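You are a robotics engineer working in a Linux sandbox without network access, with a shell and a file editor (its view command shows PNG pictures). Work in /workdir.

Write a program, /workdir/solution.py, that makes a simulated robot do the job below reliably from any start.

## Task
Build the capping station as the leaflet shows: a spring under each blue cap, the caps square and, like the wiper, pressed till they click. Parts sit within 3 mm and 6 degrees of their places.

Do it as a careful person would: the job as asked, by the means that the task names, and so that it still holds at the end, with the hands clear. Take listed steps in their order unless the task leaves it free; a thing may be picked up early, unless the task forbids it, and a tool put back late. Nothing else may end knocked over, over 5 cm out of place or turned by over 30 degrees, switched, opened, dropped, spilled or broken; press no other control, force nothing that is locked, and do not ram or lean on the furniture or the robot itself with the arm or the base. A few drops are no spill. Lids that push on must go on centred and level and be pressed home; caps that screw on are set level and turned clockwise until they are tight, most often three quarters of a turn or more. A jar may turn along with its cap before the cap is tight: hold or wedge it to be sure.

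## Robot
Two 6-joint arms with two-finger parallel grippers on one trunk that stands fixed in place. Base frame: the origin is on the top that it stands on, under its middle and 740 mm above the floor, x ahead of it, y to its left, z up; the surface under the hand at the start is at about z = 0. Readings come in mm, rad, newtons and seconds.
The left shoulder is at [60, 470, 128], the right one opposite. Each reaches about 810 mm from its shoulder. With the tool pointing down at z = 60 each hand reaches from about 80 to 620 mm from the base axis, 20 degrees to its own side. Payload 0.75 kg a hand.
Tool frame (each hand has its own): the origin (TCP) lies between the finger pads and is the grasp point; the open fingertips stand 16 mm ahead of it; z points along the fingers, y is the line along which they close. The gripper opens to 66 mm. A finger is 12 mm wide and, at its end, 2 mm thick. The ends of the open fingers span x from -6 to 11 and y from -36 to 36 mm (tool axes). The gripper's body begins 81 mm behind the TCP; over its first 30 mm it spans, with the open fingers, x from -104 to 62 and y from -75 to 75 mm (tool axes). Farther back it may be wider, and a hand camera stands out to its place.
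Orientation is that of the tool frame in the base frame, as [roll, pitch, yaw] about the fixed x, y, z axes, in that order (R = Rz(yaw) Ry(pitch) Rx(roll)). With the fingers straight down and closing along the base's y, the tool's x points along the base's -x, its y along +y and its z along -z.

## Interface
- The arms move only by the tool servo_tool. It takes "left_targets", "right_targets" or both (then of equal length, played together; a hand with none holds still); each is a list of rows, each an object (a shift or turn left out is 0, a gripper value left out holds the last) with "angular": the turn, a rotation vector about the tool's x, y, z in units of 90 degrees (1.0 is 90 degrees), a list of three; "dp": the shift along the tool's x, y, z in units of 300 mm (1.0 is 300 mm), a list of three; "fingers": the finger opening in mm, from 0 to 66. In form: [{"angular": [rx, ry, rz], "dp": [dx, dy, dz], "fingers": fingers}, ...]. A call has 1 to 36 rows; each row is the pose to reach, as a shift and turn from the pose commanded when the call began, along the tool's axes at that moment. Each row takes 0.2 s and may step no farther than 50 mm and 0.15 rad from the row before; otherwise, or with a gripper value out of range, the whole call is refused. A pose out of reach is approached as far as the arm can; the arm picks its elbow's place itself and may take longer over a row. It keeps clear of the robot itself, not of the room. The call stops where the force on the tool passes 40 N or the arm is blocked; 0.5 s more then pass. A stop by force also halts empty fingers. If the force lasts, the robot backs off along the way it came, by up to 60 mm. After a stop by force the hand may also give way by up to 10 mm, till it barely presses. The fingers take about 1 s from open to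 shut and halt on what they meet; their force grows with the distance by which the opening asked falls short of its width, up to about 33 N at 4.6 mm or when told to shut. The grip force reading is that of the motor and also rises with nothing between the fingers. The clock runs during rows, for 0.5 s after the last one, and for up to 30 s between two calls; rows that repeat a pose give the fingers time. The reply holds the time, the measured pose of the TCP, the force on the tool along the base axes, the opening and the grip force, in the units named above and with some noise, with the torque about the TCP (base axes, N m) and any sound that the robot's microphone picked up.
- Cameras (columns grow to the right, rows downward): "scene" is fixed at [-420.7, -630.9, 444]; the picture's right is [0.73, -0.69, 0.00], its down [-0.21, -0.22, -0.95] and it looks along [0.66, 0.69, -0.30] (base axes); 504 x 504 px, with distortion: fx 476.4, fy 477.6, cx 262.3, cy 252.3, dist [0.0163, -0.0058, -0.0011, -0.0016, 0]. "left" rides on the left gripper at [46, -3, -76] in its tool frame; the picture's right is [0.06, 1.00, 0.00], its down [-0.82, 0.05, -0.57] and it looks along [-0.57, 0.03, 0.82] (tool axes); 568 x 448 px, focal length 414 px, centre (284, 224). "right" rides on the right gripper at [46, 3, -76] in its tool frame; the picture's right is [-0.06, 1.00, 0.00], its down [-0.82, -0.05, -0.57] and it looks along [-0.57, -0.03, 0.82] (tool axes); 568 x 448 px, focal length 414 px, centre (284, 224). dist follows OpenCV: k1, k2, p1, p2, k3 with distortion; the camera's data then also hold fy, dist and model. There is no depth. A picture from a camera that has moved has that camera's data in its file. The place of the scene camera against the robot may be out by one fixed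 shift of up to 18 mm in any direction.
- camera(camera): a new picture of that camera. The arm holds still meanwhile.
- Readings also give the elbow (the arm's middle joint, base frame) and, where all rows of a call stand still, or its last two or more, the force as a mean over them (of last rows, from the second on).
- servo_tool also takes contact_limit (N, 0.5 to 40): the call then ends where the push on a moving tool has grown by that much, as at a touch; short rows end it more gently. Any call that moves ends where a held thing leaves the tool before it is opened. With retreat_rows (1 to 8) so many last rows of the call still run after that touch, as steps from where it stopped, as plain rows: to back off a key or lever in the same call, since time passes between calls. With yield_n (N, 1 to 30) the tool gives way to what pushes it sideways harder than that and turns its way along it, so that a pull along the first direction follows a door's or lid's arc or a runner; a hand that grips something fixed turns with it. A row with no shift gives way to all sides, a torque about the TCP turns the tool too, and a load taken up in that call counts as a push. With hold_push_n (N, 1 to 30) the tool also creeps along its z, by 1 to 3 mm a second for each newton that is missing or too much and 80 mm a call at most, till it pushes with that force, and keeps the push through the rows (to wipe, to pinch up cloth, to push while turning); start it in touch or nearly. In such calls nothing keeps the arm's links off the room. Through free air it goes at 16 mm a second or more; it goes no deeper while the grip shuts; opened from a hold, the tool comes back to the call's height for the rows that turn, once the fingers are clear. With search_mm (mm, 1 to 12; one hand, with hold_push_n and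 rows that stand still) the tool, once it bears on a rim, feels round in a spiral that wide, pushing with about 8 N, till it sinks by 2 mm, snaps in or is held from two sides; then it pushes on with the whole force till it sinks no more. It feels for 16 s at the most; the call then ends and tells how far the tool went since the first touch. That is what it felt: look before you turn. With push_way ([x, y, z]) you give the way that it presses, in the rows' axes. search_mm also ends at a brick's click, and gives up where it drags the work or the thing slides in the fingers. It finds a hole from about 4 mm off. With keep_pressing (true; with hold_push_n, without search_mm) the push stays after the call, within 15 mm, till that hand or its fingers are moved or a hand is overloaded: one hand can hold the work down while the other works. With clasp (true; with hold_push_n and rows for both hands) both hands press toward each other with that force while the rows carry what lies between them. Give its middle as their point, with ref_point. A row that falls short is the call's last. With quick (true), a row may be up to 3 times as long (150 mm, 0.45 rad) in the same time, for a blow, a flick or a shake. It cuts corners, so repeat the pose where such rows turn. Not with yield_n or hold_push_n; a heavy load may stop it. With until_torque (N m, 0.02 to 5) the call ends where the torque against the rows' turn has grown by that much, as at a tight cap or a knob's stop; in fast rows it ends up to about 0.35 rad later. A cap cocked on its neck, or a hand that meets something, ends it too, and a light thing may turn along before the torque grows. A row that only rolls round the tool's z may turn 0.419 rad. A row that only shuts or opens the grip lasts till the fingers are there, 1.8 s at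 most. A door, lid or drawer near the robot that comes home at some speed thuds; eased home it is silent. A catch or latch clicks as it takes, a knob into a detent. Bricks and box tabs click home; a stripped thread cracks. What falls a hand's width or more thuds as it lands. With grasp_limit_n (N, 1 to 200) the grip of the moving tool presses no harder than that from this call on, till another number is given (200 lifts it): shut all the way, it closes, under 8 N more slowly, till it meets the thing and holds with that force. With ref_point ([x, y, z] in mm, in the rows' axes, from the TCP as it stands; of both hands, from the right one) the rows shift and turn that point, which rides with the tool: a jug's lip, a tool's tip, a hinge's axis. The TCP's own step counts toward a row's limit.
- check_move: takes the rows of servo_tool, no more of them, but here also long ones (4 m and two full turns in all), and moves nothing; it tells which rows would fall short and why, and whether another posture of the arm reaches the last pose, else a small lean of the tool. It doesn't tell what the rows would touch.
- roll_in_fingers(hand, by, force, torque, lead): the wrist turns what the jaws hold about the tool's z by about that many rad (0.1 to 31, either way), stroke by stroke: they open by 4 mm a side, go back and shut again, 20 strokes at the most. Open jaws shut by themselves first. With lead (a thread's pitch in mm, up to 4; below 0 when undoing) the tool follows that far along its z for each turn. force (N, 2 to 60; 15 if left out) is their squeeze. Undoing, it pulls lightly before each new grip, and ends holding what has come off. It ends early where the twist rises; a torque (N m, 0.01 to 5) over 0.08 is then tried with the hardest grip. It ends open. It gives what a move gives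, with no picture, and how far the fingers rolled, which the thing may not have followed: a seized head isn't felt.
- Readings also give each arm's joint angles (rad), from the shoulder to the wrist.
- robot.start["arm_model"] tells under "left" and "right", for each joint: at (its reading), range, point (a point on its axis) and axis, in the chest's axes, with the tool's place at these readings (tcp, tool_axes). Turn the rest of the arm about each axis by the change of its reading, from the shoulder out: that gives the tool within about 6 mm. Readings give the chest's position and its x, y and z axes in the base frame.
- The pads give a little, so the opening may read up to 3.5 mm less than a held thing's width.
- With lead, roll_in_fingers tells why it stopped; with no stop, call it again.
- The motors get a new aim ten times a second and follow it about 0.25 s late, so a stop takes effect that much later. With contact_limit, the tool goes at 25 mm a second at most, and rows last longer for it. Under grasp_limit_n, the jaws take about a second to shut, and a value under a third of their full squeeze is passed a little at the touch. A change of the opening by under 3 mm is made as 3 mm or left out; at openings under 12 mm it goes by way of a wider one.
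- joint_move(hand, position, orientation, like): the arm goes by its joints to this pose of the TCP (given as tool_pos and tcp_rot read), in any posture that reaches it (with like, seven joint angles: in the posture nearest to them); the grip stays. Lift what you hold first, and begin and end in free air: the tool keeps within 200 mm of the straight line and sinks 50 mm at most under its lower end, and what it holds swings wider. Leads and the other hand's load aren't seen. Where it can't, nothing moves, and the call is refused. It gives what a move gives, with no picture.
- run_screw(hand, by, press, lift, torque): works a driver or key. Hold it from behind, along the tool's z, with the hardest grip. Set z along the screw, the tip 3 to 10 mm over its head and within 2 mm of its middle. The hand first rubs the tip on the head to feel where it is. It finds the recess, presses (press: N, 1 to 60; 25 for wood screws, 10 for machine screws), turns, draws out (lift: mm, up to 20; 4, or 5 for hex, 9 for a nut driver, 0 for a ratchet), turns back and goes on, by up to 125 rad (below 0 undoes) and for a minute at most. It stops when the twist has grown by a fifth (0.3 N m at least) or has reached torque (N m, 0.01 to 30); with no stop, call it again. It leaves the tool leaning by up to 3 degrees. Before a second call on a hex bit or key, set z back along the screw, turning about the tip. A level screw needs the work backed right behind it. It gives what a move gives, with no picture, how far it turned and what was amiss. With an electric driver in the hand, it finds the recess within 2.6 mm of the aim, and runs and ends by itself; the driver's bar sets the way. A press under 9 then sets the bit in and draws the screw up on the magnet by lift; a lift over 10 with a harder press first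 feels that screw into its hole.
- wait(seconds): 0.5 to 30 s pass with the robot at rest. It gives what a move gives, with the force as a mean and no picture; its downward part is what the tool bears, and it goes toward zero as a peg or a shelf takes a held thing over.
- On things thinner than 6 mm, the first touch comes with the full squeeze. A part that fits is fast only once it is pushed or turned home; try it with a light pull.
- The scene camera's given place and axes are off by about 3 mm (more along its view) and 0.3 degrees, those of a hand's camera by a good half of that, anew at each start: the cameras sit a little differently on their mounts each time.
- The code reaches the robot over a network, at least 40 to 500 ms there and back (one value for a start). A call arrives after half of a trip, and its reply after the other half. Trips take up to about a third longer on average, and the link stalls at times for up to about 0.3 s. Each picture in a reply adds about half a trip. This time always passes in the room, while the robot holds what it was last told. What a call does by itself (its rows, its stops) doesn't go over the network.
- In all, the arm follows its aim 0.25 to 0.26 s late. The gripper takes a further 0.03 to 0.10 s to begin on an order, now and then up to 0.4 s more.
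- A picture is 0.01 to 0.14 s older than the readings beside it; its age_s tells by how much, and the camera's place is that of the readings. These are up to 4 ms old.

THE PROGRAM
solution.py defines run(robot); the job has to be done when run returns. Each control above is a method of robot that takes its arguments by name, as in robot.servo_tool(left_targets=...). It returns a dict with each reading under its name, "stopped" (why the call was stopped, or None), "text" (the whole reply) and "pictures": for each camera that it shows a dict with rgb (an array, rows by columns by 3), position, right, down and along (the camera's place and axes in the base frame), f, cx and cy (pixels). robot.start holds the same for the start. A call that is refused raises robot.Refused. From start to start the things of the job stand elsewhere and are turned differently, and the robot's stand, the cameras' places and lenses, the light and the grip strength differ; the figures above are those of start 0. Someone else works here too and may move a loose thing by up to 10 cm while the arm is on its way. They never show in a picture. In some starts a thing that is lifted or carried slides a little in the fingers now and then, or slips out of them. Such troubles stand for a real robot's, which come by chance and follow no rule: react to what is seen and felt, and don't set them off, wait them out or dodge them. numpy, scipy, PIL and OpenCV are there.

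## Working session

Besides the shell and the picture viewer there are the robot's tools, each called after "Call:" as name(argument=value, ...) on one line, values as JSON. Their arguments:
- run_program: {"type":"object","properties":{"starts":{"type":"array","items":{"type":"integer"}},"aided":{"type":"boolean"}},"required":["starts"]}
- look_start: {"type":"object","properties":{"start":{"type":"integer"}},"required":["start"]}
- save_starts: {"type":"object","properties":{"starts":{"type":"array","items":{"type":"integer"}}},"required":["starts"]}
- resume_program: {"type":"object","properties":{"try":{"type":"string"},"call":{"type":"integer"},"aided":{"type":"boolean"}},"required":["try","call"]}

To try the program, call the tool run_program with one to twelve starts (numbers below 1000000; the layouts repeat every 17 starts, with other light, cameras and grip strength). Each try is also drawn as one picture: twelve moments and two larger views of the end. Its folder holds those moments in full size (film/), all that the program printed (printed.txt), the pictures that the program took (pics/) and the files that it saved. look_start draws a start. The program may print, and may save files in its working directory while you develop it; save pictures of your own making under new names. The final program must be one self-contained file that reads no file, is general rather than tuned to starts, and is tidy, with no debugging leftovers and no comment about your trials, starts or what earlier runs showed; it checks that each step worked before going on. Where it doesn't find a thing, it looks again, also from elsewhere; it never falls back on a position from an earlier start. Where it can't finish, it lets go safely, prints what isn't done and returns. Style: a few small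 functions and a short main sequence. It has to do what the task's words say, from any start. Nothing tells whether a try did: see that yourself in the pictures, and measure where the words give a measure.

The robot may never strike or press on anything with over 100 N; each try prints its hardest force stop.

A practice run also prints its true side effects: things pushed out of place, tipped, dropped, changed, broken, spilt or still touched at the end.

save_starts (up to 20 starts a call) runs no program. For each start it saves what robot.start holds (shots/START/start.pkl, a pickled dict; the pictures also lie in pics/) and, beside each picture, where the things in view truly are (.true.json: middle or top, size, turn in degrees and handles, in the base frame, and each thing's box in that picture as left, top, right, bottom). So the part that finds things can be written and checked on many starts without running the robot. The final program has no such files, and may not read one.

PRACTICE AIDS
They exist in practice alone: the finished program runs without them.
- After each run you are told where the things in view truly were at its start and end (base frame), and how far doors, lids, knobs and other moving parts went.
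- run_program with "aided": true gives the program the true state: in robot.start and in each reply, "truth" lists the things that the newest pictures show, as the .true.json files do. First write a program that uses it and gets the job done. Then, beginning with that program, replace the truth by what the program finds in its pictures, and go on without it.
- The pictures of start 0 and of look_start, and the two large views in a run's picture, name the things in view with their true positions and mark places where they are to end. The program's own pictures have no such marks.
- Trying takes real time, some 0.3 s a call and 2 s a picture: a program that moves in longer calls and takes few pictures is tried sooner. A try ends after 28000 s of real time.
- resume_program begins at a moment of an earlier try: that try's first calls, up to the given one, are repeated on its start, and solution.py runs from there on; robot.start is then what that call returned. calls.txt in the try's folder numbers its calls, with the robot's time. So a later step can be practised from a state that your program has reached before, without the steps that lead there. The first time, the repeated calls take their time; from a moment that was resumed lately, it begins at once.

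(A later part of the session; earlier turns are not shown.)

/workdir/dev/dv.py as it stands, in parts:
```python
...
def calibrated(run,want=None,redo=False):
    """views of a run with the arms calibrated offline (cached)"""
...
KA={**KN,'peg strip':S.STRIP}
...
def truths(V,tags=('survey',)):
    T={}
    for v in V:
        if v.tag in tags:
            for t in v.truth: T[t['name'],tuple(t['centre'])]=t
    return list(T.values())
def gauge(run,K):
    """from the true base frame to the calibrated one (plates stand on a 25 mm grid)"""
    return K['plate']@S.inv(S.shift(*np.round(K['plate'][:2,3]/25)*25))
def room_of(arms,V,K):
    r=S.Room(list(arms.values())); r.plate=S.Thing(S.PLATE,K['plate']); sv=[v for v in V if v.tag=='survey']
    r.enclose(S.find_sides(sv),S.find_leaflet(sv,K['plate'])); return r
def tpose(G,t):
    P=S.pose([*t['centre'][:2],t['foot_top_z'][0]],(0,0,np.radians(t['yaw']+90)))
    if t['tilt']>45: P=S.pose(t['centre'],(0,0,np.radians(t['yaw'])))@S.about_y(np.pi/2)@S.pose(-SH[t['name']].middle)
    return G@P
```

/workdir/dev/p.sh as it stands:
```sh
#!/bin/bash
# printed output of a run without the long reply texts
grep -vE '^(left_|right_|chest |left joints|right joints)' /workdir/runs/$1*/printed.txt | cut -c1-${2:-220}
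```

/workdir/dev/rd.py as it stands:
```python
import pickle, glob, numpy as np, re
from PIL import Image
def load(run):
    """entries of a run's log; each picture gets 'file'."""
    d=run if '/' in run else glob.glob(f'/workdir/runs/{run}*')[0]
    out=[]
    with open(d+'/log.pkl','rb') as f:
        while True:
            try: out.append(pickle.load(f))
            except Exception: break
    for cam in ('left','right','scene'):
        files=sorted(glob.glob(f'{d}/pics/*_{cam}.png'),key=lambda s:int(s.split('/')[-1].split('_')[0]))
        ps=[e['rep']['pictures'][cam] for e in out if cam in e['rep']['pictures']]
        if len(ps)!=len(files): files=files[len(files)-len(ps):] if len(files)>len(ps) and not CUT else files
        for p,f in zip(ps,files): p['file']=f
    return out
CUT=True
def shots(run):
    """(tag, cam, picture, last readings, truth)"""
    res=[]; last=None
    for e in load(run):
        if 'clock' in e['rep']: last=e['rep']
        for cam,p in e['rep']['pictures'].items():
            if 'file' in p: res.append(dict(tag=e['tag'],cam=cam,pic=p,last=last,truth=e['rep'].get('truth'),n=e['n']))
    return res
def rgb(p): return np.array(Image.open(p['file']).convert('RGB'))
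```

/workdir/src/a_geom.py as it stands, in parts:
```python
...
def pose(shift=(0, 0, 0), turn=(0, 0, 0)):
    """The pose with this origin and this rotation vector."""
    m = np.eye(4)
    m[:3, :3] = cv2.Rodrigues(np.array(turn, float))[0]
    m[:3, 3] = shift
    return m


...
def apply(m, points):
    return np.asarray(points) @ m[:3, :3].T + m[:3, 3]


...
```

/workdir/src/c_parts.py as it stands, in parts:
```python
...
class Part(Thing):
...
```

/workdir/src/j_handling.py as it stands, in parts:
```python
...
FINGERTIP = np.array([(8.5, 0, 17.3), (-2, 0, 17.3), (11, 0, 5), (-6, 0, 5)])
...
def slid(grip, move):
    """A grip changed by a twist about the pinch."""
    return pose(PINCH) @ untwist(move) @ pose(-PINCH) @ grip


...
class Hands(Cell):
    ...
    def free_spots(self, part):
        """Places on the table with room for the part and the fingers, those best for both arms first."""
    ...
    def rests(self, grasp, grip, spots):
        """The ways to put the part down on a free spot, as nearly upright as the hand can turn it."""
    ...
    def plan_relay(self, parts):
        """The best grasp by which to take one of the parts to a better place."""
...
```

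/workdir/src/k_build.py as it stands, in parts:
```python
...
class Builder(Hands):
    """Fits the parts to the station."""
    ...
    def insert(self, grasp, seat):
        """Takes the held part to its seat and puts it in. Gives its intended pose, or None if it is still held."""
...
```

View /workdir/tmp/a.png

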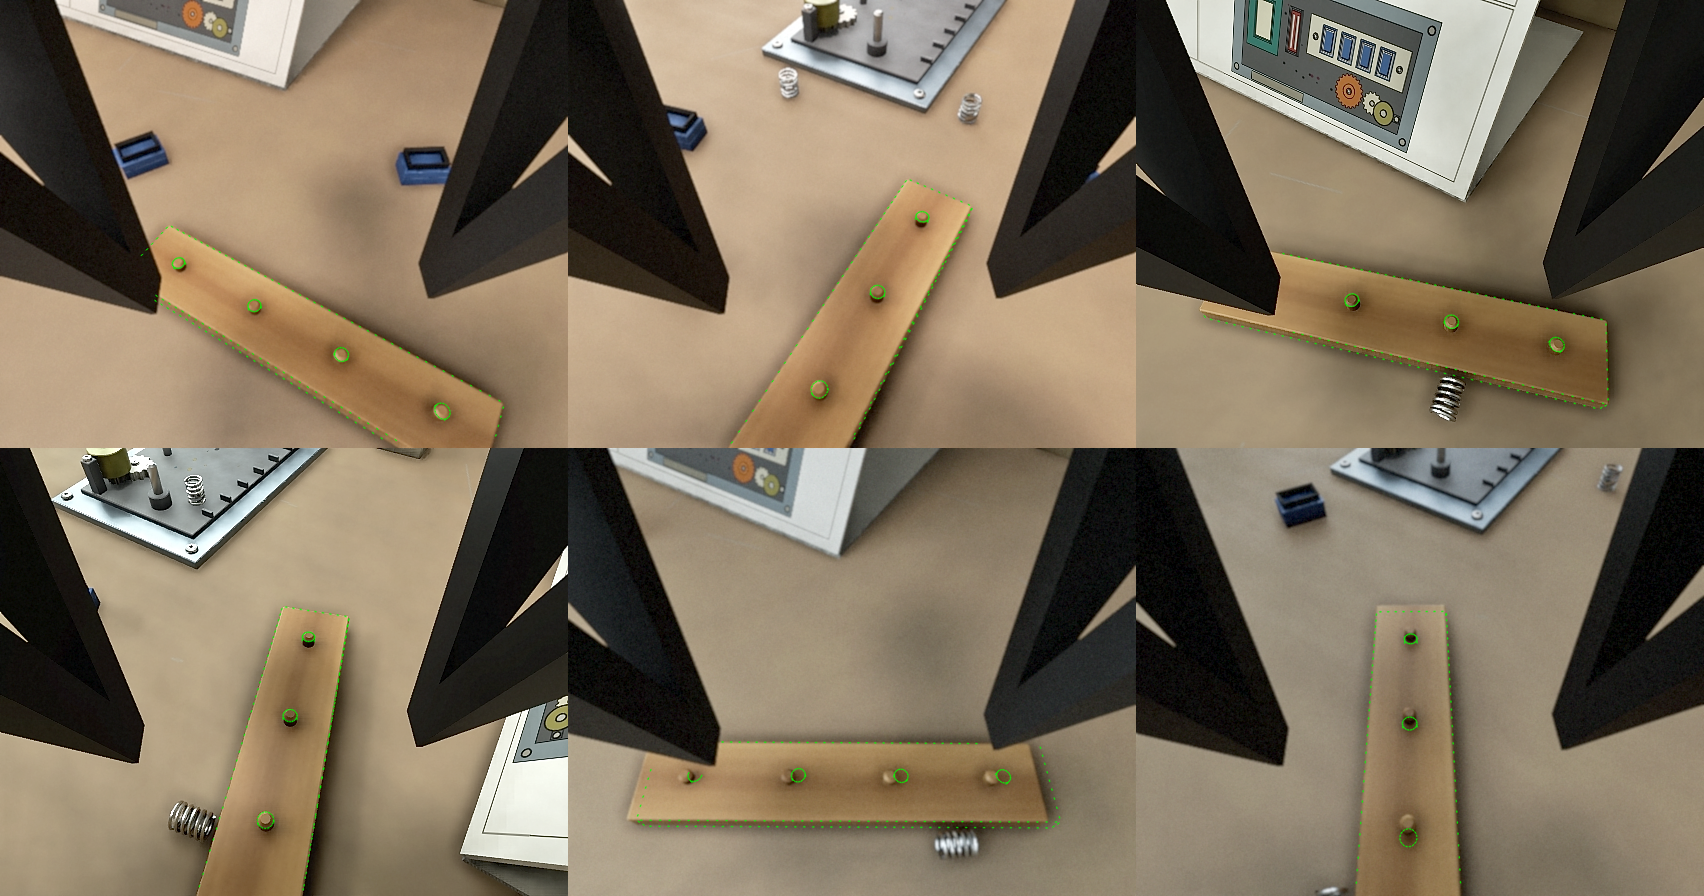

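```bash
cd /workdir && cat dev/exp12.py; dev/p.sh 016_start3 150 | grep -vE 'settle|truth|station|at grasp|opening|see ' | sed -n '/===== funnel/,/===== cap/p' | cut -c1-110 | head -120
```

```text
def run(robot):
    np.set_printoptions(precision=2,suppress=True,linewidth=200)
    robot=Logged(robot); arm=Arm(robot,'left'); rng=np.random.default_rng(1)
    top=arm.now.copy(); top[2,3]=85; top[1,3]=60; top[0,3]=260; top=pose(top[:3,3],(0,0,.6))@DOWN
    arm.follow([arm.solve(shift(z=30)@top)],0); P=np.array([3.3,0,22])
    def jm(q):
        m=arm.forward(q); arm.read(robot.joint_move(hand='left',position=list(m[:3,3]),orientation=list(Rotation.from_matrix(m[:3,:3]).as_euler('xyz')))); arm.aim=q
    for name,big,rows in [('a',1,1),('b',1,2),('c',1,4),('d',2,1),('e',2,2),('f',2,4),('g',1,0),('h',1,22),('i',.5,1)]:
        out=[]; cont=[]; robot.tag=name
        for k in range(12):
            tool=pose(rng.uniform(-1,1,3))@top; goal=arm.solve(tool); way=np.where(arm.solve(shift(z=-5)@tool)-goal<-.002,-1,1)
            aim,back=arm.aim_for(goal,way),arm.aim_for(goal,-way)-way*big*(.4*SLACK+.003)
            if rows: arm.send([back]*3+list(np.linspace(back,aim,rows+1)[1:]))
            else: arm.send([back]*2); jm(aim)
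            R=lambda t:apply(about_z(-goal[0]),apply(arm.now,P)-apply(t,P))
            out.append(np.r_[R(tool),(arm.joints-goal)*1000])
            if k%2:
                low=shift(z=-5.5)@tool; d=arm.solve(low)-goal; a0=arm.aim-way*SLACK*(abs(d)<.002)
                n=(1,3,12)[k//2%3]; arm.send([a0]+list(np.linspace(a0,a0+d,n+1)[1:])); cont.append(np.r_[n,R(low)-out[-1][:3]])
        out=np.array(out); print(name,big,rows,'sd',out.std(0),'mean',out.mean(0)); print('   cont',np.ravel(cont))
    for i in range(30): print('.')
===== funnel 128 169
   plan funnel True left [37. 99.  0.] 47 65 1.7 0
   in hand 0.76 [ 0.16 -0.04 -0.6   0.43  0.27  0.45]
   down 15.5 [ 0.43 -0.12 15.52 -0.18 -0.11  0.27] [-0.7  0.1  0.7] False
   down 13.0 [-0.85  0.97 11.81 -0.12  0.01 -0.01] [ 0.9 -1.3  0.2] False
   down 10.5 [-0.07  1.17 12.28  0.39  0.03  0.05] [ 1.2 -4.7 -0.3] False
   down 6.0 [-0.64  1.19  6.79  0.28  0.09 -0.05] [-0.1 -1.2  1.8] False
   down 1.5 [-0.58  0.97  1.99  0.27  0.1   0.08] [0.9 0.1 1.1] False
   down -2.5 [-0.39  0.87  1.19  0.27  0.1   0.08] [ 0.8  0.4 12.2] False
   check 0.89 [0.5  0.55 1.39 0.16 0.1  0.19]
===== wiper 153 238
   plan wiper True left [202. 232.   0.] 40 58 1.4 0
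Trying again: no free way for the left arm
   plan wiper True left [106.62  16.54   0.3 ] 40 58 1.4 0
   in hand 0.92 [-0.49  0.02  0.34  0.1   0.06 -0.07]
   down 9.0 [ 0.11 -0.78  9.72 -0.18  0.05 -0.12] [ 0.3 -1.5  1.9] False
   down 6.5 [ 0.26 -0.65  7.6  -0.17 -0.18  0.12] [-0.2  0.6  4.1] False
   down 4.0 [-0.16 -0.07  3.83 -0.17  0.04  0.19] [ 0.2 -0.3  1.4] False
   down -0.5 [ 0.28 -0.72  0.43 -0.11 -0.13  0.09] [ 0.7 -0.9  1.4] False
   down -2.5 [ 0.29 -0.95  0.12 -0.16 -0.14  0.09] [-0.5  1.7  7.2] False
   press 8 [ 0.16 -1.12  0.01 -0.28 -0.08  0.09] [ 0.2 -0.5 10.1] []
   press 12 [-0.01 -1.01 -0.07 -0.23  0.04  0.09] [-0.1 -1.4 14.3] []
   press 16 [-0.21 -0.6  -1.17 -0.23  0.03  0.09] [ 0.2 -1.5 18.7] []
   press 20 [-0.3  -0.6  -1.27 -0.23  0.03  0.09] [-0.8 -0.8 20.9] []
   press 24 [-0.4  -0.7  -1.29 -0.4   0.03  0.1 ] [ 0.1 -0.5 23.6] []
   press 28 [-0.4  -0.7  -1.39 -0.4   0.03  0.1 ] [ 0.9 -1.9 29.9] []
   press 32 [-0.39 -0.8  -1.39 -0.4   0.03  0.1 ] [ 1.2 -1.3 32. ] []
   check 0.94 [-0.04  0.26  0.17 -0.16  0.09 -0.16]
===== sled 201 355
   plan sled True left [442. 358.   0.] 40 58 2.0 0
   in hand 0.94 [ 0.3  -0.09 -0.02  0.26 -0.02  0.07]
   down 19.0 [ 1.01  0.49 19.73  0.09 -0.21 -0.02] [-0.7  1.1  0.5] False
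   down 16.5 [ 0.5  -0.26 15.45 -0.02 -0.21 -0.01] [ 0.9 -1.2 -0.1] False
   down 14.0 [ 0.4  -0.16 14.65 -0.02 -0.21 -0.01] [-1.5  1.8 -0.2] False
   down 9.5 [ 0.67 -0.28 10.36 -0.02 -0.2   0.01] [0.5 0.  0.5] False
   down 5.0 [ 0.15  0.96  6.15  0.09 -0.2   0.02] [ 1.  -1.   1.5] False
   down 0.5 [ 0.22  0.2   0.77 -0.03 -0.2   0.03] [ 0.7 -1.4  0.6] False
   down -2.5 [ 0.17  0.55  0.23  0.14 -0.08  0.04] [0.  1.1 5.7] False
   check 0.97 [ 0.14  0.36  0.68  0.06 -0.1  -0.01]
===== spring 228 434
   plan spring True left [327. 110.   0.] 12 30 2.0 0
   in hand 0.82 [-0.06 -0.07 -0.13  0.1  -0.77 -0.02]
   down 22.0 [-0.81 -0.33 23.71  0.1  -0.04  0.26] [0.7 0.2 1.3] False
   down 19.5 [-0.65 -0.18 20.84  0.08 -0.19 -0.13] [ 0.7 -1.5  2.1] False
   down 17.0 [-0.41  0.18 19.94  0.08 -0.19 -0.13] [0.2 1.2 0.9] False
   in hand 0.82 [ 0.06  0.07 -0.15  0.31 -0.51 -0.03]
   down 22.0 [ 1.25 -1.27 23.8  -0.28 -0.51 -0.07] [-0.4  2.3  0.4] False
   down 19.5 [ 0.86 -1.05 19.71 -0.28 -0.51 -0.17] [-0.5 -1.   1.9] False
   down 17.0 [ 1.06 -0.43 18.69 -0.19 -0.45 -0.16] [ 0.  -0.7  0.1] False
   down 12.5 [ 0.4  -0.41 12.4  -0.31 -0.38  0.14] [0.1 0.1 1.2] False
   down 8.0 [-0.   -0.05  9.05 -0.01 -0.2  -0.3 ] [ 1.1 -3.1  0.7] False
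   down 3.5 [ 0.9  -0.94  1.61 -0.21 -0.44  0.01] [ 0.9 -1.1  0.7] False
   down -1.0 [ 0.34 -0.29  0.68 -0.12 -0.25  0.01] [0.4 1.5 1. ] False
   down -2.5 [ 0.26 -0.17 -0.14 -0.03 -0.19  0.02] [0.3 0.1 5.2] False
   check 0.91 [ 0.47 -0.27  0.05 -0.9   0.54 -0.32]
===== spring 271 561
   plan spring True right [ 151. -327.    0.] 12 30 2.0 0
   in hand 0.73 [-0.23  0.17  0.04 -0.38  0.76 -0.01]
   down 22.0 [-0.5  -0.71 23.14 -0.16  0.19 -0.04] [-0.6 -2.   1.5] False
   down 19.5 [-0.82 -1.13 23.12 -0.35  0.29  0.26] [-1.7 -3.   5.9] False
   in hand 0.63 [ 0.03 -0.03  0.11 -0.12  0.68  0.02]
   down 22.0 [-1.55  0.06 22.57 -0.16  0.32  0.18] [1.2 0.6 5.1] False
   down 19.5 [-1.48 -0.06 22.57 -0.16  0.32  0.18] [ 0.6 -1.2  6.4] False
   in hand 0.8 [-0.06  0.03  0.09 -0.09  0.18 -0.01]
   down 22.0 [-0.48  0.3  23.25  0.11  0.08 -0.04] [-0.2 -1.7  2.4] False
   down 19.5 [-0.14 -0.27 18.99  0.05 -0.15 -0.1 ] [1.2 1.5 1.6] False
   down 17.0 [-0.61  0.11 18.32  0.04  0.02  0.02] [1.6 3.  0.9] False
   down 12.5 [-0.37 -0.12 13.25  0.18 -0.02 -0.16] [0.1 0.1 2.2] False
   down 8.0 [-0.36 -0.17  8.83  0.26 -0.17 -0.12] [-0.4  0.6  1.5] False
   down 3.5 [-0.67 -0.29  6.33  0.07 -0.03  0.16] [-0.3  2.3  1. ] False
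   plan spring True right [ 353. -102.    0.] 12 30 2.0 0
   in hand 0.63 [-0.44  0.07 -0.35  0.26 -0.31 -0.05]
   down 22.0 [ 0.88 -0.93 21.16 -0.4  -0.19 -0.  ] [0.8 0.3 0.5] False
   down 19.5 [-0.37 -0.17 20.99 -0.21  0.06 -0.09] [ 0.2  3.  -0.2] False
   down 17.0 [ 0.64 -0.34 18.27 -0.08 -0.18  0.13] [0.9 2.8 1. ] False
   down 12.5 [-0.47 -0.13 13.12 -0.28 -0.03 -0.01] [0.2 1.6 1.8] False
   down 8.0 [-0.23 -0.44  7.83 -0.25 -0.05 -0.05] [0.4 0.9 2.1] False
   down 3.5 [ 0.23 -0.69  3.76 -0.4  -0.13 -0.02] [-0.3  0.6  0.9] False
   down -1.0 [ 0.16 -0.09 -1.32 -0.29 -0.18 -0.06] [1.6 2.7 5.7] False
   down -2.5 [-0.92 -0.02 -1.1  -0.31  0.07 -0.07] [1.2 4.9 0.6] False
   check 0.7 [-0.09 -0.11 -1.58  1.72 -1.27  0.29]
===== spring 347 822
   plan spring True right [369. -16.   0.] 12 30 2.3 0
   in hand 0.71 [-0.26  0.27  0.19 -0.01  0.03 -0.01]
   down 22.0 [ 0.42  0.5  23.14 -0.07 -0.02  0.08] [ 0.1 -0.3  1.4] False
   down 19.5 [ 0.86  0.89 19.97  0.21 -0.14  0.1 ] [-0.5 -0.9  0.9] False
   down 17.0 [ 1.24  2.01 18.89  0.62 -0.36  0.07] [-1.  -2.5  5.5] False
   down 12.5 [-0.24 -0.32 13.47  0.19 -0.15  0.05] [0.6 0.7 1.6] False
   down 8.0 [-0.14 -0.32  7.77  0.27 -0.25  0.16] [0.3 1.  1.3] False
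   down 3.5 [-0.33 -0.2   5.6   0.12  0.02  0.16] [1.3 3.1 0.7] False
   in hand 0.78 [-0.16 -0.06  0.19  0.07 -0.15 -0.04]
   down 22.0 [-0.05  0.37 21.93  0.12 -0.06  0.01] [0.3 1.1 1.9] False
   down 19.5 [-0.2   0.4  19.33  0.11 -0.06 -0.07] [0.8 0.7 0.9] False
   down 17.0 [-0.26 -0.01 17.23  0.11 -0.07 -0.05] [-0.6  0.3  1.6] False
   down 12.5 [-0.07  0.11 11.86  0.17 -0.    0.02] [-0.3  0.8  2. ] False
   down 8.0 [-0.1  -0.01  7.16  0.15 -0.01 -0.04] [0.  0.9 0.6] False
   down 3.5 [-0.54 -0.8   3.46  0.06  0.05  0.01] [0.2 1.3 1.4] False
   down -1.0 [-0.5  -0.62 -0.84  0.05  0.03  0.06] [0.2 1.9 1.2] False
   down -2.5 [-0.43 -0.75 -1.24  0.05  0.03  0.07] [1.5 3.2 0.8] False
   check 0.91 [-0.26 -0.24 -0.86 -1.9   2.29  0.49]
===== spring 394 985
   plan spring True right [105.28  29.05  -1.2 ] 12 30 2.4 0
   in hand 0.8 [-0.2  -0.11 -0.25  0.1  -0.04 -0.01]
   down 22.0 [-0.59 -0.32 23.11  0.06 -0.03  0.28] [0.5 3.2 0.4] False
   down 19.5 [-0.76  0.04 19.75  0.16  0.06 -0.08] [0.8 1.2 1.7] False
   down 17.0 [-0.53 -0.02 19.31  0.05 -0.05  0.33] [0.8 0.1 1.3] False
   in hand 0.8 [-0.19 -0.15 -0.04  0.17 -0.8   0.  ]
   down 22.0 [-0.72 -1.01 23.13 -0.39  0.07  0.01] [0.1 0.9 1.2] False
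   down 19.5 [-0.6  -0.82 20.83 -0.23  0.03 -0.09] [0.8 1.  1.2] False
   down 17.0 [-0.94 -0.69 18.07 -0.14  0.11  0.05] [-0.1  0.9  1.3] False
   down 12.5 [-0.83 -1.1  13.57 -0.14  0.09  0.11] [0.9 0.7 1.2] False
   down 8.0 [-0.69 -1.43  9.78 -0.19  0.14  0.16] [0.  1.1 1.1] False
   down 3.5 [ 0.32 -0.92  4.14 -0.07 -0.09  0.04] [0.1 1.2 0.8] False
   down -1.0 [-0.63 -0.92  0.19 -0.36  0.18  0.12] [1.  0.2 1.9] False
   down -2.5 [-0.73 -0.77 -0.82 -0.43  0.13  0.09] [ 0.9 -0.2  2.3] False
   check 0.69 [-0.32 -0.43  1.07 -0.6   1.19 -0.2 ]
===== cap 436 1114
```

```bash
cd /workdir && grep -l "left the tool" runs/*/printed.txt runs/*/calls.txt; for r in 016_start0 016_start2 016_start3 016_start7; do echo $r; dev/p.sh $r 200 | grep -E "in hand|Trying|found|TROUBLE" | awk '{ if ($1=="in") { gsub(/[\[\]]/," "); if ($4^2>1.5||$5^2>1.5||$6^2>1.5||$7^2>6||$8^2>6||$3<0.5) print } else print }' | grep -v gear | cut -c1-170; done; dev/p.sh 016_start2 200 | grep -vE "settle|down" | tail -52 | head -28 | cut -c1-150
```

```text
runs/012_start17/printed.txt
016_start0
   in hand 0.61  -1.47 -0.04 -0.48 -0.19  0.42  0.16 
Trying again: the fingers missed the pad
   in hand 0.44   0.16  0.61 -0.07  0.7  -0.54 -0.02 
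Trying again: no free way for the left arm
Trying again: the sled is not where it was
   found cap sled [161.0, 64.0, 17.0] 0
016_start2
Trying again: no place to put the spring down
TROUBLE no place to put the spring down
016_start3
   in hand 0.37  -0.36 -0.01 -0.09 -0.13  1.81 -0.16 
Trying again: no free way for the left arm
Trying again: the cap is not where it was
   found nozzle cap [373.0, -45.0, 9.0] 0
   in hand 0.39   0.03  0.24  0.13 -0.21 -1.33  0.31 
016_start7
   in hand 0.58  -1.06 -1.23 -0.73 -0.61  0.63 -0.1  
Trying again: no free way for the left arm
   in hand 0.89   0.25 -0.02  1.33  0.07  0.61 -0.12 
   in hand 0.48  -0.11  0.07 -0.05 -0.   -0.84  0.12 
   in hand 0.52  -0.58 -0.12  0.08  0.01 -2.88 -0.14 
===== gear 67 0
   plan spring False left [308.  32.  10.] 12 30 2.2 0
   see spring 0.82 [-1.45 -0.48  0.11  0.03  0.05  0.02]
   see spring 0.77 [-0.33  0.11 -0.04  0.02  0.02  0.82]
   at grasp [-0.2   0.51 -2.21  0.02 -0.08  0.06]
   opening 10.8
.
.
.
.
.
.
.
.
.
.
.
.
.
.
.
.
.
.
.
.
.
.
```

```bash
cd /workdir && grep -B12 -A3 "left the tool" runs/012_start17/printed.txt | cut -c1-200 | grep -vE "^(left_|right_|chest)" | head -30; cat > tmp/t36.py <<'E'
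import sys,time; sys.path.insert(0,'/workdir/dev')
from dv import *
arms,V,K=calibrated('016_start2'); G=gauge('',K); T=[t for t in truths(V) if 'leaf' not in t['name']]
c=Builder.__new__(Builder); c.arms=list(arms.values()); c.room=room_of(arms,V,K); c.room.parts=[Part(KA[t['name']],tpose(G,t)) for t in T]
part=[p for p in c.room.parts if p.pose[2,3]>5][0]; g=c.plan_relay([part]); print(g.cost,g.arm.hand)
for dz in(0,-2.2):
    grip=slid(g.grip,np.array([-.2,0,dz,0,0,0])); R=c.rests(g,grip,c.free_spots(part)); print(dz,len(R),[round(r.cost,1) for r in R][:10],apply(R[0].tool,FINGERTIP)[:,2])
E
python tmp/t36.py
```

```text
right joints allow a turn about the tool's z of: [2.793, -3.142]
TROUBLE the right arm was stopped: stopped in row 9 (right hand): the held thing left the tool; the commanded pose is now the measured one clock: 349.9
--
right joints allow a turn about the tool's z of: [2.967, -2.967]
stopped in row 9 (right hand): the held thing left the tool; the commanded pose is now the measured one
2.192435555962249 left
0 40 [np.float64(inf), np.float64(1.5), np.float64(1.5), np.float64(inf), np.float64(inf), np.float64(1.6), np.float64(1.6), np.float64(1.6), np.float64(inf), np.float64(inf)] [ 2.   2.  14.3 14.3]
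-2.2 40 [np.float64(inf), np.float64(inf), np.float64(inf), np.float64(inf), np.float64(inf), np.float64(inf), np.float64(inf), np.float64(inf), np.float64(inf), np.float64(inf)] [-0.2 -0.2 12.1 12.1]
```

```bash
cd /workdir && dev/p.sh 012_start17 140 | grep -B14 -m1 "left the tool" | grep -v settle; tail -5 runs/012_start17/calls.txt | cut -c1-200; python - <<'E'
import sys; sys.path.insert(0,'/workdir/dev')
import rd,numpy as np
L=rd.load('012_start17')
for e in L[-8:]:
    r=e['rep']
    if 'clock' in r: print(e['n'],e['name'],len(e['kw'].get('right_targets',[])),r['clock'],r['right_tool_pos'],r['right_opening'],r['right_finger_force'],r.get('heard'),r['stopped'],e['tag'])
E
```

```text
   down [ 0.86 -0.28  5.8   0.04 -0.03  0.09] [-2.5  1.6 11.7] False
   push [ 0.38 -6.47 -2.75 -1.45 -0.38 -0.49] [-4.3  6.1 29.6] clock: 310.7
   released [ 5.9  -7.57 -2.5  -2.41 -1.16 -0.51]
   check 0.76 0.38 [-0.22  0.31  0.41 -0.15 -0.05 -0.16] [{'name': 'nozzle wiper', 'centre': [285.0, 56.0, 27.0], 'size': [12.0, 40.0, 32.0]
===== sled
right [ 84. 102.   0.] 3.1332832893803886 40 58 2.141801533983284
   see sled 0.88 [-3.49 -1.12  0.25 -0.11 -0.02  0.03]
   see sled 0.95 [-0.12 -0.08  0.29  0.05  0.07 -0.02]
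   at grasp [ 2.93 -0.12  5.28  0.39  1.45 -0.18]
   opening 39.0 clock: 345.3
TROUBLE the right arm was stopped: stopped in row 9 (right hand): the held thing left the tool; the commanded pose is now the measured one c
153 339.9 s camera
154 343.7 s servo_tool
155 345.3 s servo_tool
156 347.1 s servo_tool
157 349.9 s servo_tool
150 servo_tool 13 334.1 [81.1, 102.2, 65.6] 57.6 0.1 None None sled
151 servo_tool 12 337.1 [81.4, 104.9, 66.4] 57.6 0.1 None None sled
152 servo_tool 11 339.9 [80.8, 105.3, 75.9] 57.6 0.1 None None sled
154 servo_tool 15 343.7 [79.5, 102.8, 27.6] 57.4 0.0 None None sled
155 servo_tool 1 345.3 [73.8, 104.8, 27.4] 39.0 25.4 None None sled
156 servo_tool 6 347.1 [74.7, 103.6, 47.6] 39.0 25.8 None None sled
157 servo_tool 26 349.9 [153.2, 74.5, 64.1] 0.0 19.9 None stopped in row 9 (right hand): the held thing left the tool; the commanded pose is now the measured one sled
```

```bash
cd /workdir && for r in 017_start0 018_start0 018_start3; do dev/p.sh $r 190 | grep -E "^(b|c|f|g) " -A1 | grep -v '^--' | sed 's/  */ /g'; done; grep -h -m1 -A22 "clock" runs/016_start3/printed.txt | head -5; python - <<'E'
import sys; sys.path.insert(0,'/workdir/dev')
import rd
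L=rd.load('016_start3')
print([k for k in L[5]['rep']],[k for k in L[4]['rep']]); print({repr(e['rep'].get('heard')) for e in L})
E
```

```text
b 1 1 {} sd [0.18 0.08 0.52 0.24 1.21 2.44 0.4 2.24 0.23] mean [ 0.32 -0.21 -7.7 ]
 r [ 0.13 0.27 0.36 0.45 0.49 0.54 0.54 0.18 0.18 -0.04 0.49 0.31] 
c 1 10 {} sd [0.27 0.09 0.76 0.34 1.27 2.06 0.6 1.32 0.4 ] mean [-0.13 0.01 -5.89]
 r [-0.18 -0.31 0.27 0.04 0.22 0.27 -0.18 -0.09 -0.67 -0.22 -0.36 -0.31] 
f 3 30 {} sd [0.38 0.55 0.82 0.96 1.33 2.66 0.76 1.79 0.96] mean [-0.73 -0.75 -6.34]
 r [-0.18 -0.98 -0.63 -0.27 -0.27 -0.53 -0.93 -0.58 -0.71 -1.29 -1.42 -0.97] 
g 2 3 {'contact_limit': 20} sd [0.29 0.08 1.05 0.29 1.79 3.38 0.66 2.23 0.32] mean [-0.6 -1.94 -7.76]
 r [-0.7 -0.26 0.01 -0.52 -0.75 -0.79 -1.11 -0.57 -0.7 -0.93 -0.44 -0.48] 
b 1 2 sd [0.38 0.51 0.41 1.4 1.59 2.63 1.48 2.13 1.99] mean [ 0.69 0.13 1.21 -0.86 -2.12 -0.86 2.53 -1.32 1.49]
 cont [ 1. -0.43 -0.27 0.01 3. 0.5 0.45 0.39 12. -0.42 -0.63 0.11 1. 0.36 0.05 0.9 3. -0.45 0.08 1. 12. 0.27 -0.05 -0.2 ]
c 1 4 sd [0.54 0.66 0.69 2.09 2.22 2.53 1.66 2.23 2.04] mean [ 0.35 0.28 0.99 -0.71 -2.63 0.71 2.89 -1.87 0.61]
 cont [ 1. 0.21 0.06 -0.3 3. -0.07 -0.04 1.3 12. -0.18 0.09 0.6 1. 0.44 0.03 0.5 3. -0.34 -0.56 -0.19 12. 0.49 0.01 -0.5 ]
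f 2 4 sd [0.36 0.25 0.51 1.06 1.64 2.26 1.73 1.72 2.15] mean [ 0. 0.69 1.02 0.75 -3.52 2.05 1.68 -1.93 0.37]
 cont [ 1. 0.26 0.14 0.39 3. 0.22 0.08 0.7 12. -0.36 0.08 -0.51 1. 0.49 0.09 0.3 3. 0.45 -0.22 0.4 12. 0.38 0.05 1.1 ]
g 1 0 sd [0.25 0.35 0.34 1.62 1.18 1.91 2.83 2.28 2.48] mean [ 0.95 0.1 1.31 -0.1 -2.31 -0.89 0.69 -2.35 -0.16]
 cont [ 1. -0.68 0.04 -0.41 3. 0.22 0.67 0.1 12. 0.4 0.14 0.6 1. 0.54 0.18 -0.5 3. -0.38 -0.53 -0.19 12. -0.14 0.18 0.8 ]
b 1 2 sd [0.7 0.77 0.47 2.58 2.93 3.9 2.43 2.53 3.58] mean [ 0.94 -0.47 1.26 -1.43 -1.92 -1.35 0.86 -1.84 2.46]
 cont [ 1. 0.62 0.69 1.2 3. 0.53 0.63 -0.3 12. -1.9 0.25 -0.3 1. 0.27 0.32 -0.4 3. -1.44 0.16 -0.61 12. -0.68 0.57 -0.11]
c 1 4 sd [0.29 0.53 0.6 1.7 1.78 1.8 2.12 1.91 3.67] mean [ 0.57 -0.25 1.14 -1.61 -2.6 0.14 2.3 -2.02 -0.77]
 cont [ 1. -0.81 -0.51 -0.39 3. -0.36 0.08 0.99 12. 0.06 -0.67 0.01 1. -0.05 0.16 -0.7 3. -0. 0.22 0.1 12. -0.14 0.08 -0.71]
f 2 4 sd [0.5 0.65 0.69 1.51 1.52 2.72 1.98 3.14 2.17] mean [ 0.33 0.07 1.07 -0.78 -2.88 0.85 2.03 -1.91 0.14]
 cont [ 1. -0.27 -0.09 -0.6 3. 1.21 0.02 0.5 12. 0.74 -0.26 -1.1 1. 0.13 0.05 0.1 3. 0.44 0.45 -0.5 12. -0.72 0.21 -0.5 ]
g 1 0 sd [0.38 0.37 0.35 1.53 1.62 2.9 2.57 2.57 2.9 ] mean [ 1.03 -0.67 1.36 -1.64 -1.67 -2.1 0.41 -1.23 2.3 ]
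 cont [ 1. 0.11 -0.72 0.91 3. -0.48 0.79 -0.61 12. -0.42 0.52 -0.71 1. 0.04 0.31 -0.4 3. -0.39 0.55 -0.91 12. -0.43 0.35 -0.51]
['stopped', 'text', 'taken', 'truth', 'pictures'] ['stopped', 'text', 'clock', 'left_tool_pos', 'left_tcp_rot', 'left_wrist_force', 'left_moment', 'left_opening', 'left_finger_force', 'left_joint angles', 'left_elbow', 'right_tool_pos', 'right_tcp_rot', 'right_wrist_force', 'right_moment', 'right_opening', 'right_finger_force', 'right_joint angles', 'right_elbow', "left joints allow a turn about the tool's z of", 'chest position', 'chest axes', 'truth', 'pictures']
{'None', "'snap'"}
```

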